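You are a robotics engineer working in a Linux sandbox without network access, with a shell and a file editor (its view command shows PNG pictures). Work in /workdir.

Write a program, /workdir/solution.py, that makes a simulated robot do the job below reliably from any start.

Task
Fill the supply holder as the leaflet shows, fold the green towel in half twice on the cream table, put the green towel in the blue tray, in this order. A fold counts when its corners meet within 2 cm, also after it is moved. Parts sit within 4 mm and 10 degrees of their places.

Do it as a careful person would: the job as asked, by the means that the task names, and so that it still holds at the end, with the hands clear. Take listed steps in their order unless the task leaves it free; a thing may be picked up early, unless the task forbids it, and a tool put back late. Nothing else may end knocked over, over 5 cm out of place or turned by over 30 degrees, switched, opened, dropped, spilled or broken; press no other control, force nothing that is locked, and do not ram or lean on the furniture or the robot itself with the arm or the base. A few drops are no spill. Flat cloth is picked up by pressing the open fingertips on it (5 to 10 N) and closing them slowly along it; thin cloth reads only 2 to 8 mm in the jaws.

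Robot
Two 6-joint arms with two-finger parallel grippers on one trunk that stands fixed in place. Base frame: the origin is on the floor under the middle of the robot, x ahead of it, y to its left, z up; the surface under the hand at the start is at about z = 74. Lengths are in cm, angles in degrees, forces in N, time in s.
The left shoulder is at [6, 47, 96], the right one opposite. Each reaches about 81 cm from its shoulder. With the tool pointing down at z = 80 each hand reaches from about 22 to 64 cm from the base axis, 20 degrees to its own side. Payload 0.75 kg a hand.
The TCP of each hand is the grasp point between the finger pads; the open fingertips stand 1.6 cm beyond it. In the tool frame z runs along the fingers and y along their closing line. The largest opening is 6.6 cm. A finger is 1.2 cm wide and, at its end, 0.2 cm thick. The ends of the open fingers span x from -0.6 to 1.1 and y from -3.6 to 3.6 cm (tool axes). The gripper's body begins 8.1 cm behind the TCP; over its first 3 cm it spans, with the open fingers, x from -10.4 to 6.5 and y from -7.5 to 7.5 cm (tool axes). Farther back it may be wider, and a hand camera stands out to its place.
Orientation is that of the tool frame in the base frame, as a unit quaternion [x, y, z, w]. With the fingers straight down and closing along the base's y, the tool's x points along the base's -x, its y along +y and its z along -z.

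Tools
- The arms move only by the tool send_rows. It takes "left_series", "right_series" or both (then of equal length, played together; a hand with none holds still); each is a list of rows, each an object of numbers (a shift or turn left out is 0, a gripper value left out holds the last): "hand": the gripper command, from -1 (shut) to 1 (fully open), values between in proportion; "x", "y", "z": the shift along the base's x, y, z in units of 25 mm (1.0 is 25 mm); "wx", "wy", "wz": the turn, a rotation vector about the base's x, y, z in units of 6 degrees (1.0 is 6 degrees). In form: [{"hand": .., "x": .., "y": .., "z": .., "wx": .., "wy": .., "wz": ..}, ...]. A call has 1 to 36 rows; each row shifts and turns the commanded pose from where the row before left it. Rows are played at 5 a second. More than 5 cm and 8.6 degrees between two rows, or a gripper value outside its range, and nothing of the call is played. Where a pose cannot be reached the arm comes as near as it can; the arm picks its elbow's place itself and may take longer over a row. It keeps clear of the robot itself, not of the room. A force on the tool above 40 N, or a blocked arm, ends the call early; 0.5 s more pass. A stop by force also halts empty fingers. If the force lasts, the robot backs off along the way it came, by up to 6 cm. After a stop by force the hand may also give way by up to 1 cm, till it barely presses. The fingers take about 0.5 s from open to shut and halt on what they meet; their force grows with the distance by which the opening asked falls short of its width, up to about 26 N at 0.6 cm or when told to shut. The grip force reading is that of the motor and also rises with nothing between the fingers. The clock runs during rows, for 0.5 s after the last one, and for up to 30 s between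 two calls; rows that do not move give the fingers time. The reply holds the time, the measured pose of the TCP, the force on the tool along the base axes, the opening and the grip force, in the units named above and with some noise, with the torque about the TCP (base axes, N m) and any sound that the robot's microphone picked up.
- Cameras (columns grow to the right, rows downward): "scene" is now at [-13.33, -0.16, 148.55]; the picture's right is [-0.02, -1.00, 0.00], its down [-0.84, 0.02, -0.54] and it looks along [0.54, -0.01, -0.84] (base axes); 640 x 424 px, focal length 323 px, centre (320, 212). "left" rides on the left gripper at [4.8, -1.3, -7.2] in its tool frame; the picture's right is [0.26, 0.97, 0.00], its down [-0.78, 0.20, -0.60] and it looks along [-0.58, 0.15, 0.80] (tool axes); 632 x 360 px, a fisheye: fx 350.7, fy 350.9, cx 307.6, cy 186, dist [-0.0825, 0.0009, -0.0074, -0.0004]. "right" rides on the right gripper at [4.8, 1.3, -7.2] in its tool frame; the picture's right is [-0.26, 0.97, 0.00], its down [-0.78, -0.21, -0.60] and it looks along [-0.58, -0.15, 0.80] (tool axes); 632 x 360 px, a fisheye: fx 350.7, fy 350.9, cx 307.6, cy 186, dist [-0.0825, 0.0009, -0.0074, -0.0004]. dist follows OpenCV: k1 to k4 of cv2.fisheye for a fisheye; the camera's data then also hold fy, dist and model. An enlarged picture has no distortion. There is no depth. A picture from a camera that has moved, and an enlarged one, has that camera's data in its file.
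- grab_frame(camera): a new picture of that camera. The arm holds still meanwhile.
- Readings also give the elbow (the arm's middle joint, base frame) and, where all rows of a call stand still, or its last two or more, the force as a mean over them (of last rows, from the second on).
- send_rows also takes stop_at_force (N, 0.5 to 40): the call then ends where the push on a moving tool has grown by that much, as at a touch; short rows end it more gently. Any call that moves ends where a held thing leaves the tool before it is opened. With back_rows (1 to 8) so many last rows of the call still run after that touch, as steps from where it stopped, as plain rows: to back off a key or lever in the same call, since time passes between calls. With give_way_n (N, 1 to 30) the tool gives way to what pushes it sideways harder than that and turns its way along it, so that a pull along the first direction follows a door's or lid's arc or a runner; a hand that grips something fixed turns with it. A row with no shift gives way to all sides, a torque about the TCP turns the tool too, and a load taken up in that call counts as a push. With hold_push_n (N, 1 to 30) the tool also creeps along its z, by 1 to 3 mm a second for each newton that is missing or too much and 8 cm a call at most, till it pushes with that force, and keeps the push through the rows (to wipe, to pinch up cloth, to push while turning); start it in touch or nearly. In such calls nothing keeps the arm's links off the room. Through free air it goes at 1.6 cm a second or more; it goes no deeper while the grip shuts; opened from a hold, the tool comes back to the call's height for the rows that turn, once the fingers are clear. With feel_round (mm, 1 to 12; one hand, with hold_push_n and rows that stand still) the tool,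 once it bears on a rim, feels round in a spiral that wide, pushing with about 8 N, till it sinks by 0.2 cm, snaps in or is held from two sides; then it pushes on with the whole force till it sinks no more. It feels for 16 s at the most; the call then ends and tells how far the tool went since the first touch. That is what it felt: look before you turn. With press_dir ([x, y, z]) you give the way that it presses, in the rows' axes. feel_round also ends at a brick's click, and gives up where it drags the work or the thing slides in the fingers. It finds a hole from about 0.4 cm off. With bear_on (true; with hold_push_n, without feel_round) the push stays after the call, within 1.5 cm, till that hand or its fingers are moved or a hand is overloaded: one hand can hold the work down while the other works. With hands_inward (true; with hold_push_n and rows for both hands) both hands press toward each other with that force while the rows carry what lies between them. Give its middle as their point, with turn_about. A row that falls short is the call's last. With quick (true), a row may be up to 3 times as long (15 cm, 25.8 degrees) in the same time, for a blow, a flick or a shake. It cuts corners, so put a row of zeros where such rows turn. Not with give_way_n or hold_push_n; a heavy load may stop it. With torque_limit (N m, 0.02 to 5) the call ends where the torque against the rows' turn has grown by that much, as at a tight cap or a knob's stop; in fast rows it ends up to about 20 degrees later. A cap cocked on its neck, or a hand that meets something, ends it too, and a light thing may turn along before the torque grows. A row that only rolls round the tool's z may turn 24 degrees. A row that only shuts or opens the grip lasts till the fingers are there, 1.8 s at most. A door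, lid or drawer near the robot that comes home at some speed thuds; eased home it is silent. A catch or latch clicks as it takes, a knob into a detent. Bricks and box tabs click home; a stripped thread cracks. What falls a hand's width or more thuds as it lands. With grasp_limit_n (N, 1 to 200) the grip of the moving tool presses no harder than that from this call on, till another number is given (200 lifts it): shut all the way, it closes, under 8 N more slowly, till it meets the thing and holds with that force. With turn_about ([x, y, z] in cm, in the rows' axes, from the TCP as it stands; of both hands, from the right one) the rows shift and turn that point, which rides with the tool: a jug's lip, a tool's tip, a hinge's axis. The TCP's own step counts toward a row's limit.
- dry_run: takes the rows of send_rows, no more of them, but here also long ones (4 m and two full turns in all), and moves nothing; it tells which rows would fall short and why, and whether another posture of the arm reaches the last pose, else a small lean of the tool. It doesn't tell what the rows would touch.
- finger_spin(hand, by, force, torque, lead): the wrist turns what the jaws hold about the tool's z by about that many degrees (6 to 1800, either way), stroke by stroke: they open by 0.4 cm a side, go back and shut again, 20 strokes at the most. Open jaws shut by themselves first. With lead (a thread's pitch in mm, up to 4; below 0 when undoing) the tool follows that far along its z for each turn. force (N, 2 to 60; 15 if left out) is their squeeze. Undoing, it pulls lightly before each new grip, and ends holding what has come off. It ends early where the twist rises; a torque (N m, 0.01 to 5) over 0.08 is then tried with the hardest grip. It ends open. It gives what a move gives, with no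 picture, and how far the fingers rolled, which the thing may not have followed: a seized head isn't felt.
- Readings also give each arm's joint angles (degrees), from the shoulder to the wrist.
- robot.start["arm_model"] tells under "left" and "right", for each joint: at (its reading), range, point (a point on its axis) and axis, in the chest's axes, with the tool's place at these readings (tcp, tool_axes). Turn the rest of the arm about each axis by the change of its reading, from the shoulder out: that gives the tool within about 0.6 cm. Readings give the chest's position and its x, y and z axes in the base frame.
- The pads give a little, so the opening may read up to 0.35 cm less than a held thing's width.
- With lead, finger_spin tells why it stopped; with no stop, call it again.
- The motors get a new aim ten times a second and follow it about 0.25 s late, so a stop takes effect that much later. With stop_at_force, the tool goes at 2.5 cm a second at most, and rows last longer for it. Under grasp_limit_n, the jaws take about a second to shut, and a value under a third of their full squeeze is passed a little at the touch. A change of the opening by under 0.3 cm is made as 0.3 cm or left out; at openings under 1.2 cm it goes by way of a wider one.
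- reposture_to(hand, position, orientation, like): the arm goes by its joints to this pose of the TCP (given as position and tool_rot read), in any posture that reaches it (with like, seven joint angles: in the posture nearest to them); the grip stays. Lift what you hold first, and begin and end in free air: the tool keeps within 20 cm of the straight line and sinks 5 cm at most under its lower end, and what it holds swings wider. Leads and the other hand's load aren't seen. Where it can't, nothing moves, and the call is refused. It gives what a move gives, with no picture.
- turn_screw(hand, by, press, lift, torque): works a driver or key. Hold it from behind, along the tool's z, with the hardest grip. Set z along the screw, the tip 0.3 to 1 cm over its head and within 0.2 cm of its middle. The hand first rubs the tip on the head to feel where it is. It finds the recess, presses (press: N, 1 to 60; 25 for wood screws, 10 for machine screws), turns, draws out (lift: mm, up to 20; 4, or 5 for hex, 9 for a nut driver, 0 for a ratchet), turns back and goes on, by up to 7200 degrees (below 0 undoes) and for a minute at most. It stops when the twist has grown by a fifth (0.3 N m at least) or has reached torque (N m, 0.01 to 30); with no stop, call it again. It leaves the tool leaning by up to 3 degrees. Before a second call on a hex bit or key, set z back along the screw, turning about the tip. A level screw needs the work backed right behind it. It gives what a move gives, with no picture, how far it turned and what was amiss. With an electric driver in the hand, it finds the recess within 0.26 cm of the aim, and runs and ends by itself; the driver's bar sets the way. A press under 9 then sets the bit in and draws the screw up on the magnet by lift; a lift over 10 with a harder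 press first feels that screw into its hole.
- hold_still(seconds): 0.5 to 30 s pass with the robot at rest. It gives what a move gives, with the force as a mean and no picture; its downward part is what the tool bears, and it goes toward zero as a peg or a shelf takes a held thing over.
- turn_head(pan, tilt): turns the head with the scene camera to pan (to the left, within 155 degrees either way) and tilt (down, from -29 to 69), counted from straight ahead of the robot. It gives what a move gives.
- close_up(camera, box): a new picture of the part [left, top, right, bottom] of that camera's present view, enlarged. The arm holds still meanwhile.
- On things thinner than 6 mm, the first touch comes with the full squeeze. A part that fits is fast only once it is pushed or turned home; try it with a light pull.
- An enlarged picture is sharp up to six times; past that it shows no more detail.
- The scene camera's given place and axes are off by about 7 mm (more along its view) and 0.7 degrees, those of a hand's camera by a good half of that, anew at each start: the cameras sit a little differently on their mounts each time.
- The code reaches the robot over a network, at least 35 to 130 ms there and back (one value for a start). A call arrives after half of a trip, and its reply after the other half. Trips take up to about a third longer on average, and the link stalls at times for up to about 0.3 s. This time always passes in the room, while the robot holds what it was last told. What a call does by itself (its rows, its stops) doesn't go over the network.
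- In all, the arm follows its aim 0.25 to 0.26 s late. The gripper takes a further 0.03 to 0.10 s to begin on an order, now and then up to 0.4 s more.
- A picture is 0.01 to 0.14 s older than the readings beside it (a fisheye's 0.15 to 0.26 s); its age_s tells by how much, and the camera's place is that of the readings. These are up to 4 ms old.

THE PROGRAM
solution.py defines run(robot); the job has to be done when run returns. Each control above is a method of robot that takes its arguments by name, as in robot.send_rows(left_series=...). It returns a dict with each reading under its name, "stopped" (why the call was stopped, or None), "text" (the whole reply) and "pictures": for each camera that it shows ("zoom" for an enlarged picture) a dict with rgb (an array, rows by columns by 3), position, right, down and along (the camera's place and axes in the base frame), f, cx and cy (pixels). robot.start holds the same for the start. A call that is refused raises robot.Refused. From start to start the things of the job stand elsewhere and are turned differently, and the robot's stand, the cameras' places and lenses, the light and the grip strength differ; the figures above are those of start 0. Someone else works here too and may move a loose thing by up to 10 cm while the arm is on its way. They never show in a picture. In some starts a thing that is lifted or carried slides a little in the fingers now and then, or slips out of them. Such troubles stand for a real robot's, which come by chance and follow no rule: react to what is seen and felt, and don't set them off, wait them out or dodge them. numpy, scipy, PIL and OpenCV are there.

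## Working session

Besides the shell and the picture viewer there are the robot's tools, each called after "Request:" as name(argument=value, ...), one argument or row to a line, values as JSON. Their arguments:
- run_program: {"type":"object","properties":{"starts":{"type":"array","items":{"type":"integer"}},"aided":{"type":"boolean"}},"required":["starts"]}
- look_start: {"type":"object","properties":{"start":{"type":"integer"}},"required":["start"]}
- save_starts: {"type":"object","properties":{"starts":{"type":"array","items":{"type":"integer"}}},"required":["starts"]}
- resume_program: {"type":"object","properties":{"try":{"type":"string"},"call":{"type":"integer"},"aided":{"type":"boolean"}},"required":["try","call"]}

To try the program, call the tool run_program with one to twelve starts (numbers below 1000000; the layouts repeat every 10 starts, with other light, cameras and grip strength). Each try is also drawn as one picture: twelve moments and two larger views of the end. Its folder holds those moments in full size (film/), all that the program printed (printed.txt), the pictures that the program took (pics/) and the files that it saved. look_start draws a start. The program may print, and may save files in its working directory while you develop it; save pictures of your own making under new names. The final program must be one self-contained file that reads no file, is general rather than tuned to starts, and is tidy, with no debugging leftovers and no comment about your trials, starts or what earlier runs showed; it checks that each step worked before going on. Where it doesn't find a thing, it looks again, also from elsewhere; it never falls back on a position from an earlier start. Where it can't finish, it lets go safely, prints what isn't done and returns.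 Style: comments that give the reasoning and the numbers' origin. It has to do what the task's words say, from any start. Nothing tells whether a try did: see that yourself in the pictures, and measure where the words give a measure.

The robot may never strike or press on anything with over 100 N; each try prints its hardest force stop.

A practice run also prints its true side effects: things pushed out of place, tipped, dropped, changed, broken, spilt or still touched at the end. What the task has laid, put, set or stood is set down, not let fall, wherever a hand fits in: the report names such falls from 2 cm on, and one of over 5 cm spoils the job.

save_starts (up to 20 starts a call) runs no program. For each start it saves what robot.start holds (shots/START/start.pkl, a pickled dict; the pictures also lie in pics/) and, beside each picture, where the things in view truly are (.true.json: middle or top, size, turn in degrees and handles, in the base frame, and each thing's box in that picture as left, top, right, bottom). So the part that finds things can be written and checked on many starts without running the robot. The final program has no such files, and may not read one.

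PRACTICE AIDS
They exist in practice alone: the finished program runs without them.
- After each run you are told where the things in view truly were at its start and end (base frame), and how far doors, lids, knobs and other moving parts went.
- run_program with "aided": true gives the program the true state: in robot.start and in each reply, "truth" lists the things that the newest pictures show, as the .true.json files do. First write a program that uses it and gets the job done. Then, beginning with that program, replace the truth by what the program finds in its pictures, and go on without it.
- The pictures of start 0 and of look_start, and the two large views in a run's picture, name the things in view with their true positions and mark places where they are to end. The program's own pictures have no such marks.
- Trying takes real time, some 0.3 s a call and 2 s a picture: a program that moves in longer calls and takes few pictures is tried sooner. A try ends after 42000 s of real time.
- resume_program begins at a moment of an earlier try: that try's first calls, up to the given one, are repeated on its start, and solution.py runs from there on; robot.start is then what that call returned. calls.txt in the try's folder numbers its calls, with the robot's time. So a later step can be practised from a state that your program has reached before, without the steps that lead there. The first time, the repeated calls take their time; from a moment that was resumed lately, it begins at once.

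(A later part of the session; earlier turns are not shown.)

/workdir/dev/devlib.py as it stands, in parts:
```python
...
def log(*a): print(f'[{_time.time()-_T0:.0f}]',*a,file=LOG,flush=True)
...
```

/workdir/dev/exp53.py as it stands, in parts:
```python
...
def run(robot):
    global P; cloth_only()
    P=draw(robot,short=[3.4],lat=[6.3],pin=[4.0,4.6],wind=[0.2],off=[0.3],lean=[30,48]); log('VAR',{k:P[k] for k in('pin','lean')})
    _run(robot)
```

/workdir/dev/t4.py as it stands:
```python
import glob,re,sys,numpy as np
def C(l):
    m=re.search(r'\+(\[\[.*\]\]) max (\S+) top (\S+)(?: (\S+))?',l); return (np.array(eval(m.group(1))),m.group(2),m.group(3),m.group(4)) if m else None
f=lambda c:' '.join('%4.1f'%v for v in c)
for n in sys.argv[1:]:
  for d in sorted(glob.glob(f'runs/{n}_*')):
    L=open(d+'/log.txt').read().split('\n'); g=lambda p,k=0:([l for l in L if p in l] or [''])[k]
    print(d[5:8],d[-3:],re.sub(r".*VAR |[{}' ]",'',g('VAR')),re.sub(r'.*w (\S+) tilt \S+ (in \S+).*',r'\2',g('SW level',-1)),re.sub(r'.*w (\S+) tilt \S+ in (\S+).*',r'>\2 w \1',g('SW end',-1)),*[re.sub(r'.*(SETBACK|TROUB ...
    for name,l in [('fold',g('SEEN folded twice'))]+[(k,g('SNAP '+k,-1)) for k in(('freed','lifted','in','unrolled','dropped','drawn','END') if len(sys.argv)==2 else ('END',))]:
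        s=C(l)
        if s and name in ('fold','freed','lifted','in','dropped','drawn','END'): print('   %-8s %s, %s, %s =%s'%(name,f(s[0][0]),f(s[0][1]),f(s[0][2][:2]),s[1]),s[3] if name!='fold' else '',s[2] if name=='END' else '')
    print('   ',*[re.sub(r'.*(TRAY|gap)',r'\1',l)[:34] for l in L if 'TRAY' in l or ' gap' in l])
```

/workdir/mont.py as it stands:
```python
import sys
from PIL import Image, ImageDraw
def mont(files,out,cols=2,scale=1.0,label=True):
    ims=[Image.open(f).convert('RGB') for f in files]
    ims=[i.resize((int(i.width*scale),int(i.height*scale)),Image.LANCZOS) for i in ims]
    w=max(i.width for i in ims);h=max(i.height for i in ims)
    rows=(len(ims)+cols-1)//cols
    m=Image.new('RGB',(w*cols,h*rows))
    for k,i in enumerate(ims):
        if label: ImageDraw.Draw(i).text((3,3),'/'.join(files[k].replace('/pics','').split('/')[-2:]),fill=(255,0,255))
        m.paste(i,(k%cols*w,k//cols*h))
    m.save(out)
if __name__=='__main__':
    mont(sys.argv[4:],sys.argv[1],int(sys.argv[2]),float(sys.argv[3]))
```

Request:
run_program(
  starts=[370,371,372,373,374,375,376,377,378,379,382,387],
  aided=true,
)

```text
start 370: the program ran to its end; ended at 261 s after 199 calls; force stops 0; side effects: none; picture: runs/086_start370/film.png
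truly, at the start (base frame, cm): green wire spool middle [43.4, 43.2, 75.5], turned -92.0 degrees; red wire spool middle [40.3, 54.5, 75.5], turned -176.0 degrees; black wire spool middle [36.3, 27.5, 75.5], turned -26.0 degrees; glue bottle middle [49.8, 50.3, 77.9], turned -51.0 degrees; blue fuse jar middle [36.3, 34.7, 76.1], turned -118.0 degrees; yellow grease pot middle [34.6, 42.6, 75.6], turned 12.0 degrees; green towel middle [42.1, 2.2, 74.1], its own corners [[26.1, 21.8, 74.1], [29.5, -18.2, 74.1], [57.2, -16.9, 74.1], [53.8, 23.1, 74.1]], 100% lying open; cream table top [60.0, 1.5, 74.0], turned -90.0 degrees; towel tray top [45.0, -33.0, 74.4], turned -90.0 degrees; blue tray middle [45.0, -33.0, 75.7], turned -90.0 degrees; leaflet middle [75.4, 29.7, 87.3], turned -102.0 degrees
truly, at the end (base frame, cm): green wire spool middle [43.4, 43.2, 75.5], turned -92.0 degrees; red wire spool middle [40.3, 54.5, 75.5], turned -176.0 degrees; black wire spool middle [36.3, 27.5, 75.5], turned -26.0 degrees; glue bottle middle [49.8, 50.3, 77.9], turned -51.0 degrees; blue fuse jar middle [36.3, 34.7, 76.1], turned -118.0 degrees; yellow grease pot middle [34.6, 42.6, 75.6], turned 12.0 degrees; green towel middle [42.8, -35.0, 75.1], its own corners [[37.2, -24.5, 74.6], [37.7, -25.0, 74.9], [37.4, -25.7, 75.4], [37.4, -25.2, 74.5]], 24% lying open; cream table top [60.0, 1.5, 74.0], turned -90.0 degrees; towel tray top [45.0, -33.0, 74.4], turned -90.0 degrees; blue tray middle [45.0, -33.0, 75.7], turned -90.0 degrees
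Stopped: the towel does not lie within the tray. Not done: put it in the tray.

start 371: the program ran to its end; ended at 256 s after 200 calls; force stops 0; side effects: none; picture: runs/086_start371/film.png
truly, at the start (base frame, cm): green wire spool middle [42.2, 47.9, 75.5], turned -106.0 degrees; red wire spool middle [43.5, 39.5, 75.5], turned 169.0 degrees; black wire spool middle [41.1, 29.8, 75.5], turned 156.0 degrees; glue bottle middle [32.7, 34.9, 77.9], turned -107.0 degrees; blue fuse jar middle [29.2, 43.0, 76.1], turned 176.0 degrees; yellow grease pot middle [32.2, 53.2, 75.6], turned 138.0 degrees; green towel middle [50.4, 0.6, 74.1], its own corners [[35.0, 20.7, 74.1], [37.2, -19.4, 74.1], [64.9, -18.9, 74.1], [62.7, 21.1, 74.1]], 100% lying open; cream table top [60.0, 1.5, 74.0], turned -90.0 degrees; towel tray top [45.0, -33.0, 74.4], turned -90.0 degrees; leaflet middle [76.0, 32.2, 87.3], turned -95.0 degrees; blue tray middle [45.0, -33.0, 75.7], turned -90.0 degrees
truly, at the end (base frame, cm): green wire spool middle [42.2, 47.9, 75.5], turned -106.0 degrees; red wire spool middle [43.5, 39.5, 75.5], turned 169.0 degrees; black wire spool middle [41.1, 29.8, 75.5], turned 156.0 degrees; glue bottle middle [32.7, 34.9, 77.9], turned -107.0 degrees; blue fuse jar middle [29.2, 43.0, 76.1], turned 176.0 degrees; yellow grease pot middle [32.2, 53.2, 75.6], turned 138.0 degrees; green towel middle [41.4, -34.7, 75.1], its own corners [[35.3, -24.4, 74.5], [35.0, -24.9, 74.9], [34.4, -26.1, 75.3], [35.3, -26.0, 74.5]], 25% lying open; cream table top [60.0, 1.5, 74.0], turned -90.0 degrees; towel tray top [45.0, -33.0, 74.4], turned -90.0 degrees; blue tray middle [45.0, -33.0, 75.7], turned -90.0 degrees
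Stopped: the towel does not lie within the tray. Not done: put it in the tray.

start 372: the program ran to its end; ended at 263 s after 189 calls; force stops 0; side effects: none; picture: runs/086_start372/film.png
truly, at the start (base frame, cm): green wire spool middle [55.9, 51.4, 75.5], turned 69.0 degrees; red wire spool middle [49.5, 28.3, 75.5], turned -66.0 degrees; black wire spool middle [38.4, 42.5, 75.5], turned -151.0 degrees; glue bottle middle [38.4, 33.8, 77.9], turned 66.0 degrees; blue fuse jar middle [33.7, 53.8, 76.1], turned 80.0 degrees; yellow grease pot middle [43.2, 53.1, 75.6], turned -28.0 degrees; green towel middle [51.9, 0.5, 74.1], its own corners [[34.6, 18.9, 74.1], [40.8, -20.7, 74.1], [68.3, -17.5, 74.1], [62.1, 22.1, 74.1]], 100% lying open; cream table top [65.0, 1.5, 74.0], turned -90.0 degrees; towel tray top [50.0, -33.0, 74.4], turned -90.0 degrees; blue tray middle [50.0, -33.0, 75.7], turned -90.0 degrees
truly, at the end (base frame, cm): green wire spool middle [55.9, 51.4, 75.5], turned 69.0 degrees; red wire spool middle [49.5, 28.3, 75.5], turned -66.0 degrees; black wire spool middle [38.4, 42.5, 75.5], turned -151.0 degrees; glue bottle middle [38.4, 33.8, 77.9], turned 66.0 degrees; blue fuse jar middle [33.7, 53.8, 76.1], turned 80.0 degrees; yellow grease pot middle [43.2, 53.1, 75.6], turned -28.0 degrees; green towel middle [47.0, -35.3, 75.3], its own corners [[41.7, -24.7, 74.5], [42.0, -25.0, 74.7], [41.1, -26.8, 75.6], [41.5, -26.3, 74.5]], 24% lying open; cream table top [65.0, 1.5, 74.0], turned -90.0 degrees; towel tray top [50.0, -33.0, 74.4], turned -90.0 degrees; blue tray middle [50.0, -33.0, 75.7], turned -90.0 degrees
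Stopped: the towel does not lie within the tray. Not done: put it in the tray.

start 373: the program ran to its end; ended at 261 s after 199 calls; force stops 0; side effects: none; picture: runs/086_start373/film.png
truly, at the start (base frame, cm): green wire spool middle [32.6, 54.3, 75.5], turned -175.0 degrees; red wire spool middle [37.7, 35.2, 75.5], turned -91.0 degrees; black wire spool middle [39.2, 27.9, 75.5], turned 89.0 degrees; glue bottle middle [47.2, 51.1, 77.9], turned -42.0 degrees; blue fuse jar middle [44.4, 42.1, 76.1], turned -132.0 degrees; yellow grease pot middle [30.3, 42.2, 75.6], turned -99.0 degrees; green towel middle [46.2, -1.3, 74.1], its own corners [[30.3, 18.4, 74.1], [33.5, -21.6, 74.1], [61.2, -20.5, 74.1], [58.0, 19.5, 74.1]], 100% lying open; cream table top [60.0, 1.5, 74.0], turned -90.0 degrees; towel tray top [45.0, -33.0, 74.4], turned -90.0 degrees; blue tray middle [45.0, -33.0, 75.7], turned -90.0 degrees
truly, at the end (base frame, cm): green wire spool middle [32.6, 54.3, 75.5], turned -175.0 degrees; red wire spool middle [37.7, 35.2, 75.5], turned -91.0 degrees; black wire spool middle [39.2, 27.9, 75.5], turned 89.0 degrees; glue bottle middle [47.2, 51.1, 77.9], turned -42.0 degrees; blue fuse jar middle [44.4, 42.1, 76.1], turned -132.0 degrees; yellow grease pot middle [30.3, 42.2, 75.6], turned -99.0 degrees; green towel middle [41.8, -34.7, 75.1], its own corners [[35.0, -25.0, 74.7], [34.8, -25.5, 74.9], [34.2, -26.5, 75.3], [35.4, -26.2, 74.5]], 25% lying open; cream table top [60.0, 1.5, 74.0], turned -90.0 degrees; towel tray top [45.0, -33.0, 74.4], turned -90.0 degrees; blue tray middle [45.0, -33.0, 75.7], turned -90.0 degrees
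Stopped: the towel does not lie within the tray. Not done: put it in the tray.

start 374: the program ran to its end; ended at 262 s after 199 calls; force stops 0; side effects: none; picture: runs/086_start374/film.png
truly, at the start (base frame, cm): green wire spool middle [44.1, 29.9, 75.5], turned 84.0 degrees; red wire spool middle [34.8, 27.6, 75.5], turned 148.0 degrees; black wire spool middle [34.0, 43.8, 75.5], turned 72.0 degrees; glue bottle middle [42.9, 53.7, 77.9], turned -149.0 degrees; blue fuse jar middle [55.1, 51.4, 76.1], turned 86.0 degrees; yellow grease pot middle [30.4, 36.1, 75.6], turned 148.0 degrees; green towel middle [47.6, -1.1, 74.1], its own corners [[31.8, 18.6, 74.1], [34.8, -21.4, 74.1], [62.5, -20.4, 74.1], [59.5, 19.6, 74.1]], 100% lying open; cream table top [60.0, 1.5, 74.0], turned -90.0 degrees; towel tray top [45.0, -33.0, 74.4], turned -90.0 degrees; blue tray middle [45.0, -33.0, 75.7], turned -90.0 degrees; leaflet middle [78.1, 20.8, 87.3], turned -93.0 degrees
truly, at the end (base frame, cm): green wire spool middle [44.1, 29.9, 75.5], turned 84.0 degrees; red wire spool middle [34.8, 27.6, 75.5], turned 148.0 degrees; black wire spool middle [34.0, 43.8, 75.5], turned 72.0 degrees; glue bottle middle [42.9, 53.7, 77.9], turned -149.0 degrees; blue fuse jar middle [55.1, 51.4, 76.1], turned 86.0 degrees; yellow grease pot middle [30.4, 36.1, 75.6], turned 148.0 degrees; green towel middle [42.3, -35.6, 75.5], its own corners [[36.5, -26.5, 74.6], [39.4, -25.8, 74.6], [36.2, -24.9, 74.7], [36.8, -27.7, 74.5]], 24% lying open; cream table top [60.0, 1.5, 74.0], turned -90.0 degrees; towel tray top [45.0, -33.0, 74.4], turned -90.0 degrees; blue tray middle [45.0, -33.0, 75.7], turned -90.0 degrees
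Stopped: the towel does not lie within the tray. Not done: put it in the tray.

start 375: the program ran to its end; ended at 240 s after 189 calls; force stops 0; side effects: none; picture: runs/086_start375/film.png
truly, at the start (base frame, cm): green wire spool middle [48.8, 53.8, 75.5], turned -96.0 degrees; red wire spool middle [43.5, 30.4, 75.5], turned 112.0 degrees; black wire spool middle [36.6, 29.2, 75.5], turned -179.0 degrees; glue bottle middle [39.0, 47.2, 77.9], turned -130.0 degrees; blue fuse jar middle [27.7, 30.0, 76.1], turned -71.0 degrees; yellow grease pot middle [38.1, 39.0, 75.6], turned 31.0 degrees; green towel middle [50.7, 0.0, 74.1], its own corners [[35.8, 20.4, 74.1], [37.0, -19.7, 74.1], [64.7, -19.9, 74.1], [63.5, 20.2, 74.1]], 100% lying open; cream table top [60.0, 1.5, 74.0], turned -90.0 degrees; towel tray top [45.0, -33.0, 74.4], turned -90.0 degrees; blue tray middle [45.0, -33.0, 75.7], turned -90.0 degrees
truly, at the end (base frame, cm): green wire spool middle [48.8, 53.8, 75.5], turned -96.0 degrees; red wire spool middle [43.5, 30.4, 75.5], turned 112.0 degrees; black wire spool middle [36.6, 29.2, 75.5], turned -179.0 degrees; glue bottle middle [39.0, 47.2, 77.9], turned -130.0 degrees; blue fuse jar middle [27.7, 30.0, 76.1], turned -71.0 degrees; yellow grease pot middle [38.1, 39.0, 75.6], turned 31.0 degrees; green towel middle [42.7, -35.2, 75.3], its own corners [[37.2, -24.5, 74.5], [37.6, -25.0, 74.8], [36.4, -26.7, 75.2], [37.1, -26.1, 74.5]], 24% lying open; cream table top [60.0, 1.5, 74.0], turned -90.0 degrees; towel tray top [45.0, -33.0, 74.4], turned -90.0 degrees; blue tray middle [45.0, -33.0, 75.7], turned -90.0 degrees
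Stopped: the towel does not lie within the tray. Not done: put it in the tray.

start 376: the program ran to its end; ended at 241 s after 189 calls; force stops 0; side effects: none; picture: runs/086_start376/film.png
truly, at the start (base frame, cm): green wire spool middle [37.6, 50.0, 75.5], turned 9.0 degrees; red wire spool middle [33.7, 41.1, 75.5], turned 110.0 degrees; black wire spool middle [39.0, 30.3, 75.5], turned -22.0 degrees; glue bottle middle [30.3, 33.9, 77.9], turned 122.0 degrees; blue fuse jar middle [26.6, 51.7, 76.1], turned -160.0 degrees; yellow grease pot middle [26.2, 41.6, 75.6], turned 119.0 degrees; green towel middle [43.9, 1.6, 74.1], its own corners [[30.1, 22.7, 74.1], [29.3, -17.4, 74.1], [57.0, -19.0, 74.1], [57.8, 21.1, 74.1]], 100% lying open; cream table top [55.0, 1.5, 74.0], turned -90.0 degrees; towel tray top [40.0, -33.0, 74.4], turned -90.0 degrees; blue tray middle [40.0, -33.0, 75.7], turned -90.0 degrees
truly, at the end (base frame, cm): green wire spool middle [37.6, 50.0, 75.5], turned 9.0 degrees; red wire spool middle [33.7, 41.1, 75.5], turned 110.0 degrees; black wire spool middle [39.0, 30.3, 75.5], turned -22.0 degrees; glue bottle middle [30.3, 33.9, 77.9], turned 122.0 degrees; blue fuse jar middle [26.6, 51.7, 76.1], turned -160.0 degrees; yellow grease pot middle [26.2, 41.6, 75.6], turned 119.0 degrees; green towel middle [42.2, -35.3, 75.2], its own corners [[36.6, -24.6, 74.6], [37.3, -25.0, 74.8], [36.4, -26.6, 75.4], [36.5, -26.0, 74.5]], 23% lying open; cream table top [55.0, 1.5, 74.0], turned -90.0 degrees; towel tray top [40.0, -33.0, 74.4], turned -90.0 degrees; blue tray middle [40.0, -33.0, 75.7], turned -90.0 degrees
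Stopped: the towel does not lie within the tray. Not done: put it in the tray.

start 377: the program ran to its end; ended at 272 s after 199 calls; force stops 0; side effects: none; picture: runs/086_start377/film.png
truly, at the start (base frame, cm): green wire spool middle [46.6, 47.4, 75.5], turned 171.0 degrees; red wire spool middle [42.5, 29.0, 75.5], turned -100.0 degrees; black wire spool middle [51.5, 30.7, 75.5], turned -166.0 degrees; glue bottle middle [49.1, 37.0, 77.9], turned -175.0 degrees; blue fuse jar middle [42.7, 37.4, 76.1], turned 32.0 degrees; yellow grease pot middle [62.8, 51.9, 75.6], turned 32.0 degrees; green towel middle [52.9, -1.1, 74.1], its own corners [[37.3, 18.7, 74.1], [40.0, -21.3, 74.1], [67.6, -20.5, 74.1], [65.0, 19.5, 74.1]], 100% lying open; cream table top [70.0, 1.5, 74.0], turned -90.0 degrees; towel tray top [55.0, -33.0, 74.4], turned -90.0 degrees
truly, at the end (base frame, cm): green wire spool middle [46.6, 47.4, 75.5], turned 171.0 degrees; red wire spool middle [42.5, 29.0, 75.5], turned -100.0 degrees; black wire spool middle [51.5, 30.7, 75.5], turned -166.0 degrees; glue bottle middle [49.1, 37.0, 77.9], turned -175.0 degrees; blue fuse jar middle [42.7, 37.4, 76.1], turned 32.0 degrees; yellow grease pot middle [62.8, 51.9, 75.6], turned 32.0 degrees; green towel middle [53.1, -35.1, 75.1], its own corners [[47.2, -24.7, 74.7], [47.7, -25.5, 74.9], [47.2, -26.2, 75.1], [47.6, -25.5, 74.5]], 24% lying open; cream table top [70.0, 1.5, 74.0], turned -90.0 degrees; towel tray top [55.0, -33.0, 74.4], turned -90.0 degrees
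Stopped: the towel does not lie within the tray. Not done: put it in the tray.

start 378: the program ran to its end; ended at 258 s after 199 calls; force stops 0; side effects: none; picture: runs/086_start378/film.png
truly, at the start (base frame, cm): green wire spool middle [39.7, 51.2, 75.5], turned 84.0 degrees; red wire spool middle [38.2, 42.1, 75.5], turned 133.0 degrees; black wire spool middle [41.4, 32.9, 75.5], turned 86.0 degrees; glue bottle middle [31.3, 30.3, 77.9], turned 83.0 degrees; blue fuse jar middle [29.2, 47.0, 76.1], turned -40.0 degrees; yellow grease pot middle [50.6, 53.5, 75.6], turned 106.0 degrees; green towel middle [48.8, 1.0, 74.1], its own corners [[30.9, 18.8, 74.1], [38.3, -20.6, 74.1], [65.7, -16.5, 74.1], [58.3, 22.9, 74.1]], 100% lying open; cream table top [60.0, 1.5, 74.0], turned -90.0 degrees; towel tray top [45.0, -33.0, 74.4], turned -90.0 degrees; blue tray middle [45.0, -33.0, 75.7], turned -90.0 degrees; leaflet middle [74.4, 31.2, 87.3], turned -90.0 degrees
truly, at the end (base frame, cm): green wire spool middle [39.7, 51.2, 75.5], turned 84.0 degrees; red wire spool middle [38.2, 42.1, 75.5], turned 133.0 degrees; black wire spool middle [41.4, 32.9, 75.5], turned 86.0 degrees; glue bottle middle [31.3, 30.3, 77.9], turned 83.0 degrees; blue fuse jar middle [29.2, 47.0, 76.1], turned -40.0 degrees; yellow grease pot middle [50.6, 53.5, 75.6], turned 106.0 degrees; green towel middle [42.9, -35.0, 75.1], its own corners [[37.3, -24.5, 74.6], [37.6, -25.1, 74.8], [37.2, -25.9, 75.2], [37.3, -25.6, 74.5]], 24% lying open; cream table top [60.0, 1.5, 74.0], turned -90.0 degrees; towel tray top [45.0, -33.0, 74.4], turned -90.0 degrees; blue tray middle [45.0, -33.0, 75.7], turned -90.0 degrees
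Stopped: the towel does not lie within the tray. Not done: put it in the tray.

start 379: the program ran to its end; ended at 254 s after 199 calls; force stops 0; side effects: none; picture: runs/086_start379/film.png
truly, at the start (base frame, cm): green wire spool middle [34.6, 45.2, 75.5], turned -155.0 degrees; red wire spool middle [45.6, 41.2, 75.5], turned 103.0 degrees; black wire spool middle [43.0, 30.4, 75.5], turned 171.0 degrees; glue bottle middle [30.0, 38.4, 77.9], turned 22.0 degrees; blue fuse jar middle [39.7, 55.9, 76.1], turned 141.0 degrees; yellow grease pot middle [34.3, 28.7, 75.6], turned -28.0 degrees; green towel middle [44.9, -0.4, 74.1], its own corners [[27.9, 18.3, 74.1], [33.4, -21.4, 74.1], [60.9, -18.7, 74.1], [55.5, 21.0, 74.1]], 100% lying open; cream table top [60.0, 1.5, 74.0], turned -90.0 degrees; towel tray top [45.0, -33.0, 74.4], turned -90.0 degrees; blue tray middle [45.0, -33.0, 75.7], turned -90.0 degrees; leaflet middle [80.0, 25.5, 87.3], turned -93.0 degrees
truly, at the end (base frame, cm): green wire spool middle [34.6, 45.2, 75.5], turned -155.0 degrees; red wire spool middle [45.6, 41.2, 75.5], turned 103.0 degrees; black wire spool middle [43.0, 30.4, 75.5], turned 171.0 degrees; glue bottle middle [30.0, 38.4, 77.9], turned 22.0 degrees; blue fuse jar middle [39.7, 55.9, 76.1], turned 141.0 degrees; yellow grease pot middle [34.3, 28.7, 75.6], turned -28.0 degrees; green towel middle [41.8, -34.3, 75.1], its own corners [[35.9, -24.3, 74.7], [37.5, -24.7, 74.8], [33.4, -27.2, 74.5], [36.3, -25.1, 74.5]], 26% lying open; cream table top [60.0, 1.5, 74.0], turned -90.0 degrees; towel tray top [45.0, -33.0, 74.4], turned -90.0 degrees; blue tray middle [45.0, -33.0, 75.7], turned -90.0 degrees
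Stopped: the towel does not lie within the tray. Not done: put it in the tray.

start 382: the program ran to its end; ended at 244 s after 189 calls; force stops 0; side effects: none; picture: runs/086_start382/film.png
truly, at the start (base frame, cm): green wire spool middle [55.9, 51.4, 75.5], turned 69.0 degrees; red wire spool middle [49.5, 28.3, 75.5], turned -66.0 degrees; black wire spool middle [38.4, 42.5, 75.5], turned -151.0 degrees; glue bottle middle [38.4, 33.8, 77.9], turned 65.0 degrees; blue fuse jar middle [33.7, 53.8, 76.1], turned 80.0 degrees; yellow grease pot middle [43.2, 53.1, 75.6], turned -28.0 degrees; green towel middle [51.9, 0.5, 74.1], its own corners [[34.6, 18.9, 74.1], [40.8, -20.8, 74.1], [68.3, -17.5, 74.1], [62.1, 22.1, 74.1]], 100% lying open; cream table top [65.0, 1.5, 74.0], turned -90.0 degrees; towel tray top [50.0, -33.0, 74.4], turned -90.0 degrees; blue tray middle [50.0, -33.0, 75.7], turned -90.0 degrees
truly, at the end (base frame, cm): green wire spool middle [55.9, 51.4, 75.5], turned 69.0 degrees; red wire spool middle [49.5, 28.3, 75.5], turned -66.0 degrees; black wire spool middle [38.4, 42.5, 75.5], turned -151.0 degrees; glue bottle middle [38.4, 33.8, 77.9], turned 65.0 degrees; blue fuse jar middle [33.7, 53.8, 76.1], turned 80.0 degrees; yellow grease pot middle [43.2, 53.1, 75.6], turned -28.0 degrees; green towel middle [47.0, -35.3, 75.2], its own corners [[41.4, -24.5, 74.5], [41.9, -25.0, 74.7], [40.9, -26.7, 75.2], [41.2, -26.2, 74.5]], 24% lying open; cream table top [65.0, 1.5, 74.0], turned -90.0 degrees; towel tray top [50.0, -33.0, 74.4], turned -90.0 degrees; blue tray middle [50.0, -33.0, 75.7], turned -90.0 degrees
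Stopped: the towel does not lie within the tray. Not done: put it in the tray.

start 387: the program ran to its end; ended at 258 s after 199 calls; force stops 0; side effects: none; picture: runs/086_start387/film.png
truly, at the start (base frame, cm): green wire spool middle [46.6, 47.5, 75.5], turned 171.0 degrees; red wire spool middle [42.5, 29.1, 75.5], turned -100.0 degrees; black wire spool middle [51.5, 30.7, 75.5], turned -166.0 degrees; glue bottle middle [49.1, 37.0, 77.9], turned -175.0 degrees; blue fuse jar middle [42.7, 37.4, 76.1], turned 32.0 degrees; yellow grease pot middle [62.8, 51.9, 75.6], turned 32.0 degrees; green towel middle [52.9, -1.1, 74.1], its own corners [[37.2, 18.7, 74.1], [40.0, -21.3, 74.1], [67.7, -20.4, 74.1], [64.9, 19.6, 74.1]], 100% lying open; cream table top [70.0, 1.5, 74.0], turned -90.0 degrees; towel tray top [55.0, -33.0, 74.4], turned -90.0 degrees
truly, at the end (base frame, cm): green wire spool middle [46.6, 47.5, 75.5], turned 171.0 degrees; red wire spool middle [42.5, 29.1, 75.5], turned -100.0 degrees; black wire spool middle [51.5, 30.7, 75.5], turned -166.0 degrees; glue bottle middle [49.1, 37.0, 77.9], turned -175.0 degrees; blue fuse jar middle [42.7, 37.4, 76.1], turned 32.0 degrees; yellow grease pot middle [62.8, 51.9, 75.6], turned 32.0 degrees; green towel middle [52.9, -34.7, 75.1], its own corners [[47.5, -24.5, 74.7], [47.5, -24.8, 74.9], [47.2, -25.0, 75.3], [47.8, -25.0, 74.5]], 24% lying open; cream table top [70.0, 1.5, 74.0], turned -90.0 degrees; towel tray top [55.0, -33.0, 74.4], turned -90.0 degrees
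Stopped: the towel does not lie within the tray. Not done: put it in the tray.
```

```bash
cd /workdir; python3 dev/t4.py 086; python3 - <<'E'
import glob,re,subprocess
fs=[]
for d in sorted(glob.glob('runs/086_*')):
    L=open(d+'/log.txt').read()
    m=re.search(r'SNAP END (\d+)',L)
    fs.append(f'{d}/k{int(m.group(1)):03d}.jpg')
subprocess.run(['python3','mont.py','pics/m.png','4','0.6']+fs)
E
```

```text
086 370 pin:4.6,lean:30 in 4.57 >4.78 w 1.03 TROUBLE the towel does not lie within the tray
   fold      0.3 -0.4  0.2,  0.3 -0.7  1.2,  0.4 -1.3 =1.4  
   freed     0.3 -0.4  0.3,  0.3 -0.8  1.2,  0.5 -1.2 =1.5 1.01 
   lifted    0.2 -0.5  0.2,  0.2 -1.1  1.2,  0.4 -1.3 =1.6 0.84 
   in        0.5 -0.5  0.1,  0.2 -1.2  0.9,  0.2 -0.7 =1.5 0.81 
   dropped   0.5 -0.6  0.1,  0.2 -1.2  0.9,  0.2 -0.7 =1.5 6.58 
   drawn     0.5 -0.6  0.3,  0.2 -1.2  0.9,  0.2 -0.8 =1.5 6.58 
   END       0.5 -0.5  0.3,  0.2 -1.2  0.8,  0.2 -0.7 =1.5 0.0 78.6
    TRAY [0. 0.] gap 1.9752442727154147 [-8.   7.7] TRAY [0. 0.] [-7.9  8.5] TRAY [0. 0.] [-7.8  8.5]
086 371 pin:4.0,lean:30 in 4.02 >4.2 w 0.68 TROUBLE the towel does not lie within the tray
   fold     -0.1 -0.2  0.2, -0.1 -0.8  1.2,  0.2 -1.6 =1.6  
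   freed    -0.1 -0.3  0.2, -0.1 -0.9  0.9,  0.4 -1.6 =1.6 0.68 
   lifted   -0.1 -0.3  0.2, -0.2 -1.2  0.9,  0.4 -1.6 =1.6 0.34 
   in       -0.3 -0.4  0.3, -0.8 -1.6  0.9,  0.0 -1.6 =2.0 0.34 
   dropped  -0.2 -0.5  0.3, -0.8 -1.7  0.9,  0.1 -1.6 =2.1 6.58 
   drawn    -0.2 -0.5  0.4, -0.9 -1.8  0.8,  0.0 -1.6 =2.2 6.58 
   END      -0.3 -0.5  0.4, -0.9 -1.7  0.8,  0.0 -1.6 =2.1 0.0 78.7
    TRAY [0. 0.] gap 2.7423768673735394 [-10.    6. TRAY [0. 0.] [-9.9  8.5] TRAY [0. 0.] [-9.7  8.6]
086 372 pin:4.6,lean:48 in 4.68 >5.13 w 1.1 TROUBLE the towel does not lie within the tray
   fold      0.3  0.2  0.2,  0.5 -0.2  1.3,  0.3 -1.4 =1.9  
   freed     0.2  0.2  0.1,  0.3 -0.2  1.3,  0.4 -1.4 =1.8 1.1 
   lifted    0.3  0.2  0.2, -0.1 -1.2  1.2,  0.3 -1.4 =1.8 0.92 
   in        0.4 -0.3  0.2, -0.5 -2.2  1.3, -0.1 -1.6 =2.6 0.92 
   dropped   0.4 -0.2  0.2, -0.6 -2.1  1.3, -0.2 -1.6 =2.5 6.56 
   END       0.3 -0.3  0.2, -0.6 -2.1  1.1, -0.2 -1.6 =2.4 0.0 79.8
    TRAY [ 50. -33.] gap 1.200666215429333 [-8.4  8.2] TRAY [ 50. -33.] [-8.3  8.3]
086 373 pin:4.0,lean:30 in 3.91 >3.87 w 0.4 TROUBLE the towel does not lie within the tray
   fold     -0.1 -0.4  0.2, -0.3 -0.7  0.5,  0.5 -1.3 =1.4  
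   freed    -0.1 -0.4  0.1, -0.3 -0.8  0.8,  0.6 -1.2 =1.4 0.4 
   lifted   -0.1 -0.4  0.2, -0.4 -1.2  0.8,  0.7 -1.2 =1.5 0.32 
   in       -0.3 -0.5  0.2, -0.9 -1.5  0.7,  0.3 -1.2 =1.9 0.32 
   dropped  -0.2 -0.5  0.2, -0.8 -1.5  0.7,  0.4 -1.2 =1.8 6.59 
   drawn    -0.2 -0.5  0.2, -0.8 -1.6  0.6,  0.4 -1.3 =1.9 6.59 
   END      -0.2 -0.5  0.2, -0.8 -1.5  0.6,  0.4 -1.2 =1.8 0.0 78.6
    TRAY [0. 0.] gap 2.309849542094504 [-10.    6.8 TRAY [0. 0.] [-10.   8.] TRAY [0. 0.] [-10.   8.]
086 374 pin:4.0,lean:48 in 4.03 >4.12 w 0.66 TROUBLE the towel does not lie within the tray
   fold      2.3 -0.4  0.4,  0.6  0.7  1.1,  0.2 -1.4 =2.4  
   freed     2.3  0.3  0.2,  0.8  0.6  0.9,  0.3 -1.4 =2.6 0.66 
   lifted    2.2  0.3  0.2,  0.8  1.0  1.0,  0.2 -1.4 =2.7 0.31 
   in        2.7  0.7  0.1, -0.1  1.6  0.2,  0.2 -1.1 =3.1 0.31 
   dropped   2.7  0.7  0.2, -0.1  1.7  0.2,  0.2 -1.1 =3.1 6.6 
   drawn     2.8  0.6  0.1, -0.4  1.5  0.3,  0.2 -1.2 =3.3 6.6 
   END       2.9  0.7  0.0, -0.3  1.6  0.1,  0.3 -1.2 =3.3 0.0 79.6
    TRAY [0. 0.] gap 3.62566787902201 [-8.5  3.9] TRAY [0. 0.] [-8.6  6.4] TRAY [0. 0.] [-8.5  6.5]
086 375 pin:4.0,lean:48 in 4.12 >4.44 w 1.07 TROUBLE the towel does not lie within the tray
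   fold      0.3  0.0  0.2, -0.2 -0.6  0.6,  0.2 -1.3 =1.3  
   freed     0.3  0.0  0.3, -0.2 -0.6  0.6,  0.4 -1.3 =1.4 1.07 
   lifted    0.3 -0.1  0.2, -0.4 -1.2  0.5,  0.2 -1.4 =1.4 0.89 
   in        0.2 -0.5  0.3, -0.8 -2.0  0.7, -0.2 -1.6 =2.3 0.89 
   dropped   0.3 -0.5  0.3, -0.8 -2.2  0.7, -0.2 -1.5 =2.4 6.59 
   END       0.4 -0.5  0.3, -0.8 -2.2  0.7, -0.1 -1.6 =2.4 0.0 79.7
    TRAY [0. 0.] gap 1.2241550178998661 [-7.7  8.4] TRAY [0. 0.] [-7.8  8.5]
086 376 pin:4.6,lean:48 in 4.75 >4.82 w 1.05 TROUBLE the towel does not lie within the tray
   fold      0.8  0.1  0.2,  0.5 -0.4  1.0,  0.4 -1.2 =1.4  
   freed     0.6  0.1  0.3,  0.4 -0.6  0.9,  0.4 -1.2 =1.4 1.05 
   lifted    0.7  0.0  0.3,  0.1 -1.1  0.9,  0.3 -1.2 =1.4 0.88 
   in        0.7 -0.4  0.2, -0.1 -2.0  0.9, -0.1 -1.4 =2.2 0.88 
   dropped   0.7 -0.4  0.2, -0.2 -2.0  0.9, -0.1 -1.4 =2.2 6.52 
   END       0.7 -0.4  0.2, -0.2 -2.0  0.8, -0.1 -1.4 =2.2 0.0 79.0
    TRAY [0. 0.] gap 1.2522629958607556 [-3.6  8.3] TRAY [0. 0.] [-3.4  8.4]
086 377 pin:4.0,lean:48 in 4.03 >4.18 w 1.1 TROUBLE the towel does not lie within the tray
   fold      0.8 -0.9  0.3,  0.8 -1.4  1.2,  0.5 -1.2 =2.0  
   freed     0.8 -0.8  0.3,  0.9 -1.1  1.0,  0.7 -1.2 =1.7 1.1 
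   lifted    0.8 -0.9  0.3,  0.8 -1.2  1.1,  0.6 -1.2 =1.8 1.0 
   in        0.6 -0.8  0.1,  0.3 -1.5  1.0,  0.4 -0.8 =1.8 1.0 
   dropped   0.6 -0.8  0.1,  0.4 -1.4  0.9,  0.4 -0.8 =1.7 6.58 
   drawn     0.6 -0.7  0.1,  0.4 -1.5  0.9,  0.5 -0.7 =1.8 6.58 
   END       0.5 -0.8  0.2,  0.0 -1.5  0.4,  0.4 -0.8 =1.6 0.0 78.6
    TRAY [ 55. -33.] gap 2.050796959471133 [-8.1  7.6] TRAY [ 55. -33.] [-7.9  8.2] TRAY [0. 0.] [ 47.2 -24.7]
086 378 pin:4.0,lean:48 in 3.97 >4.26 w 1.1 TROUBLE the towel does not lie within the tray
   fold      0.3 -0.3  0.2,  0.3 -0.7  1.2,  0.1 -1.5 =1.5  
   freed     0.3 -0.3  0.2,  0.2 -0.8  0.8,  0.2 -1.5 =1.5 1.1 
   lifted    0.2 -0.4  0.2,  0.0 -1.1  0.7,  0.1 -1.5 =1.5 0.9 
   in        0.3 -0.5  0.2, -0.1 -1.4  0.7,  0.0 -1.0 =1.6 0.9 
   dropped   0.2 -0.6  0.2, -0.2 -1.3  0.7,  0.0 -1.1 =1.5 6.6 
   drawn     0.3 -0.6  0.2, -0.1 -1.4  0.6,  0.0 -1.1 =1.5 6.6 
   END       0.3 -0.6  0.2, -0.1 -1.4  0.6,  0.0 -1.1 =1.5 0.0 78.7
    TRAY [0. 0.] gap 2.046443509502426 [-7.7  7.6] TRAY [0. 0.] [-7.8  8.4] TRAY [0. 0.] [-7.7  8.5]
086 379 pin:4.6,lean:48 in 4.72 >5.06 w 1.12 TROUBLE the towel does not lie within the tray
   fold      1.3 -0.2  0.5, -0.3 -5.4  4.0,  0.1 -1.3 =6.7  
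   freed     1.3  0.4  0.2,  1.5 -5.1  4.7,  0.4 -1.3 =7.1 1.12 
   lifted    1.4  0.2  0.4,  0.8 -5.4  4.2,  0.4 -1.3 =6.9 0.95 
   in        1.6 -0.4  0.1, -2.5 -3.1 -0.2,  0.3 -0.8 =4.9 0.78 
   dropped   1.6 -0.4  0.1, -2.4 -3.0 -0.1,  0.3 -0.8 =4.8 6.59 
   drawn     1.6 -0.4  0.1, -2.5 -2.9 -0.2,  0.4 -0.8 =4.8 6.59 
   END       1.6 -0.4  0.1, -2.5 -2.9 -0.2,  0.4 -0.8 =4.8 0.0 77.9
    TRAY [0. 0.] gap 2.4039987593723104 [-9.   7.1] TRAY [0. 0.] [-9.2  8.6] TRAY [0. 0.] [-9.1  8.7]
086 382 pin:4.0,lean:30 in 4.07 >4.11 w 1.18 TROUBLE the towel does not lie within the tray
   fold      0.4  0.4  0.2,  0.4 -0.5  1.2,  0.2 -1.5 =1.9  
   freed     0.2  0.4  0.1,  0.1 -0.5  0.7,  0.3 -1.5 =1.9 1.18 
   lifted    0.4  0.0  0.2, -0.2 -1.4  0.7,  0.2 -1.6 =1.6 1.04 
   in        0.5 -0.5  0.2, -0.5 -2.3  0.8, -0.2 -1.7 =2.5 1.04 
   dropped   0.5 -0.5  0.2, -0.5 -2.3  0.7, -0.2 -1.7 =2.5 6.61 
   END       0.5 -0.5  0.2, -0.5 -2.2  0.7, -0.2 -1.7 =2.4 0.0 79.2
    TRAY [ 50. -33.] gap 1.2636212638691244 [-8.7  8.4] TRAY [0. 0.] [ 41.4 -24.5]
086 387 pin:4.6,lean:30 in 4.55 >4.38 w 0.87 TROUBLE the towel does not lie within the tray
   fold      0.0 -0.4  0.1, -0.3 -0.9  0.7,  0.5 -1.3 =1.4  
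   freed    -0.1 -0.5  0.2, -0.3 -1.0  0.6,  0.5 -1.3 =1.4 0.87 
   lifted    0.0 -0.5  0.2, -0.3 -1.0  0.6,  0.5 -1.4 =1.5 0.32 
   in        0.0 -0.4  0.2, -0.4 -0.6  0.8,  0.2 -0.6 =1.2 0.32 
   dropped   0.0 -0.4  0.2, -0.4 -0.6  0.6,  0.2 -0.6 =1.0 6.6 
   drawn     0.0 -0.4  0.2, -0.3 -0.5  0.6,  0.3 -0.5 =1.0 6.6 
   END       0.0 -0.3  0.2, -0.3 -0.5  0.6,  0.3 -0.5 =1.0 0.0 79.0
    TRAY [ 55. -33.] gap 2.4796032200745337 [-7.5  7.1] TRAY [ 55. -33.] [-7.5  8.5] TRAY [0. 0.] [ 47.5 -24.5]
```

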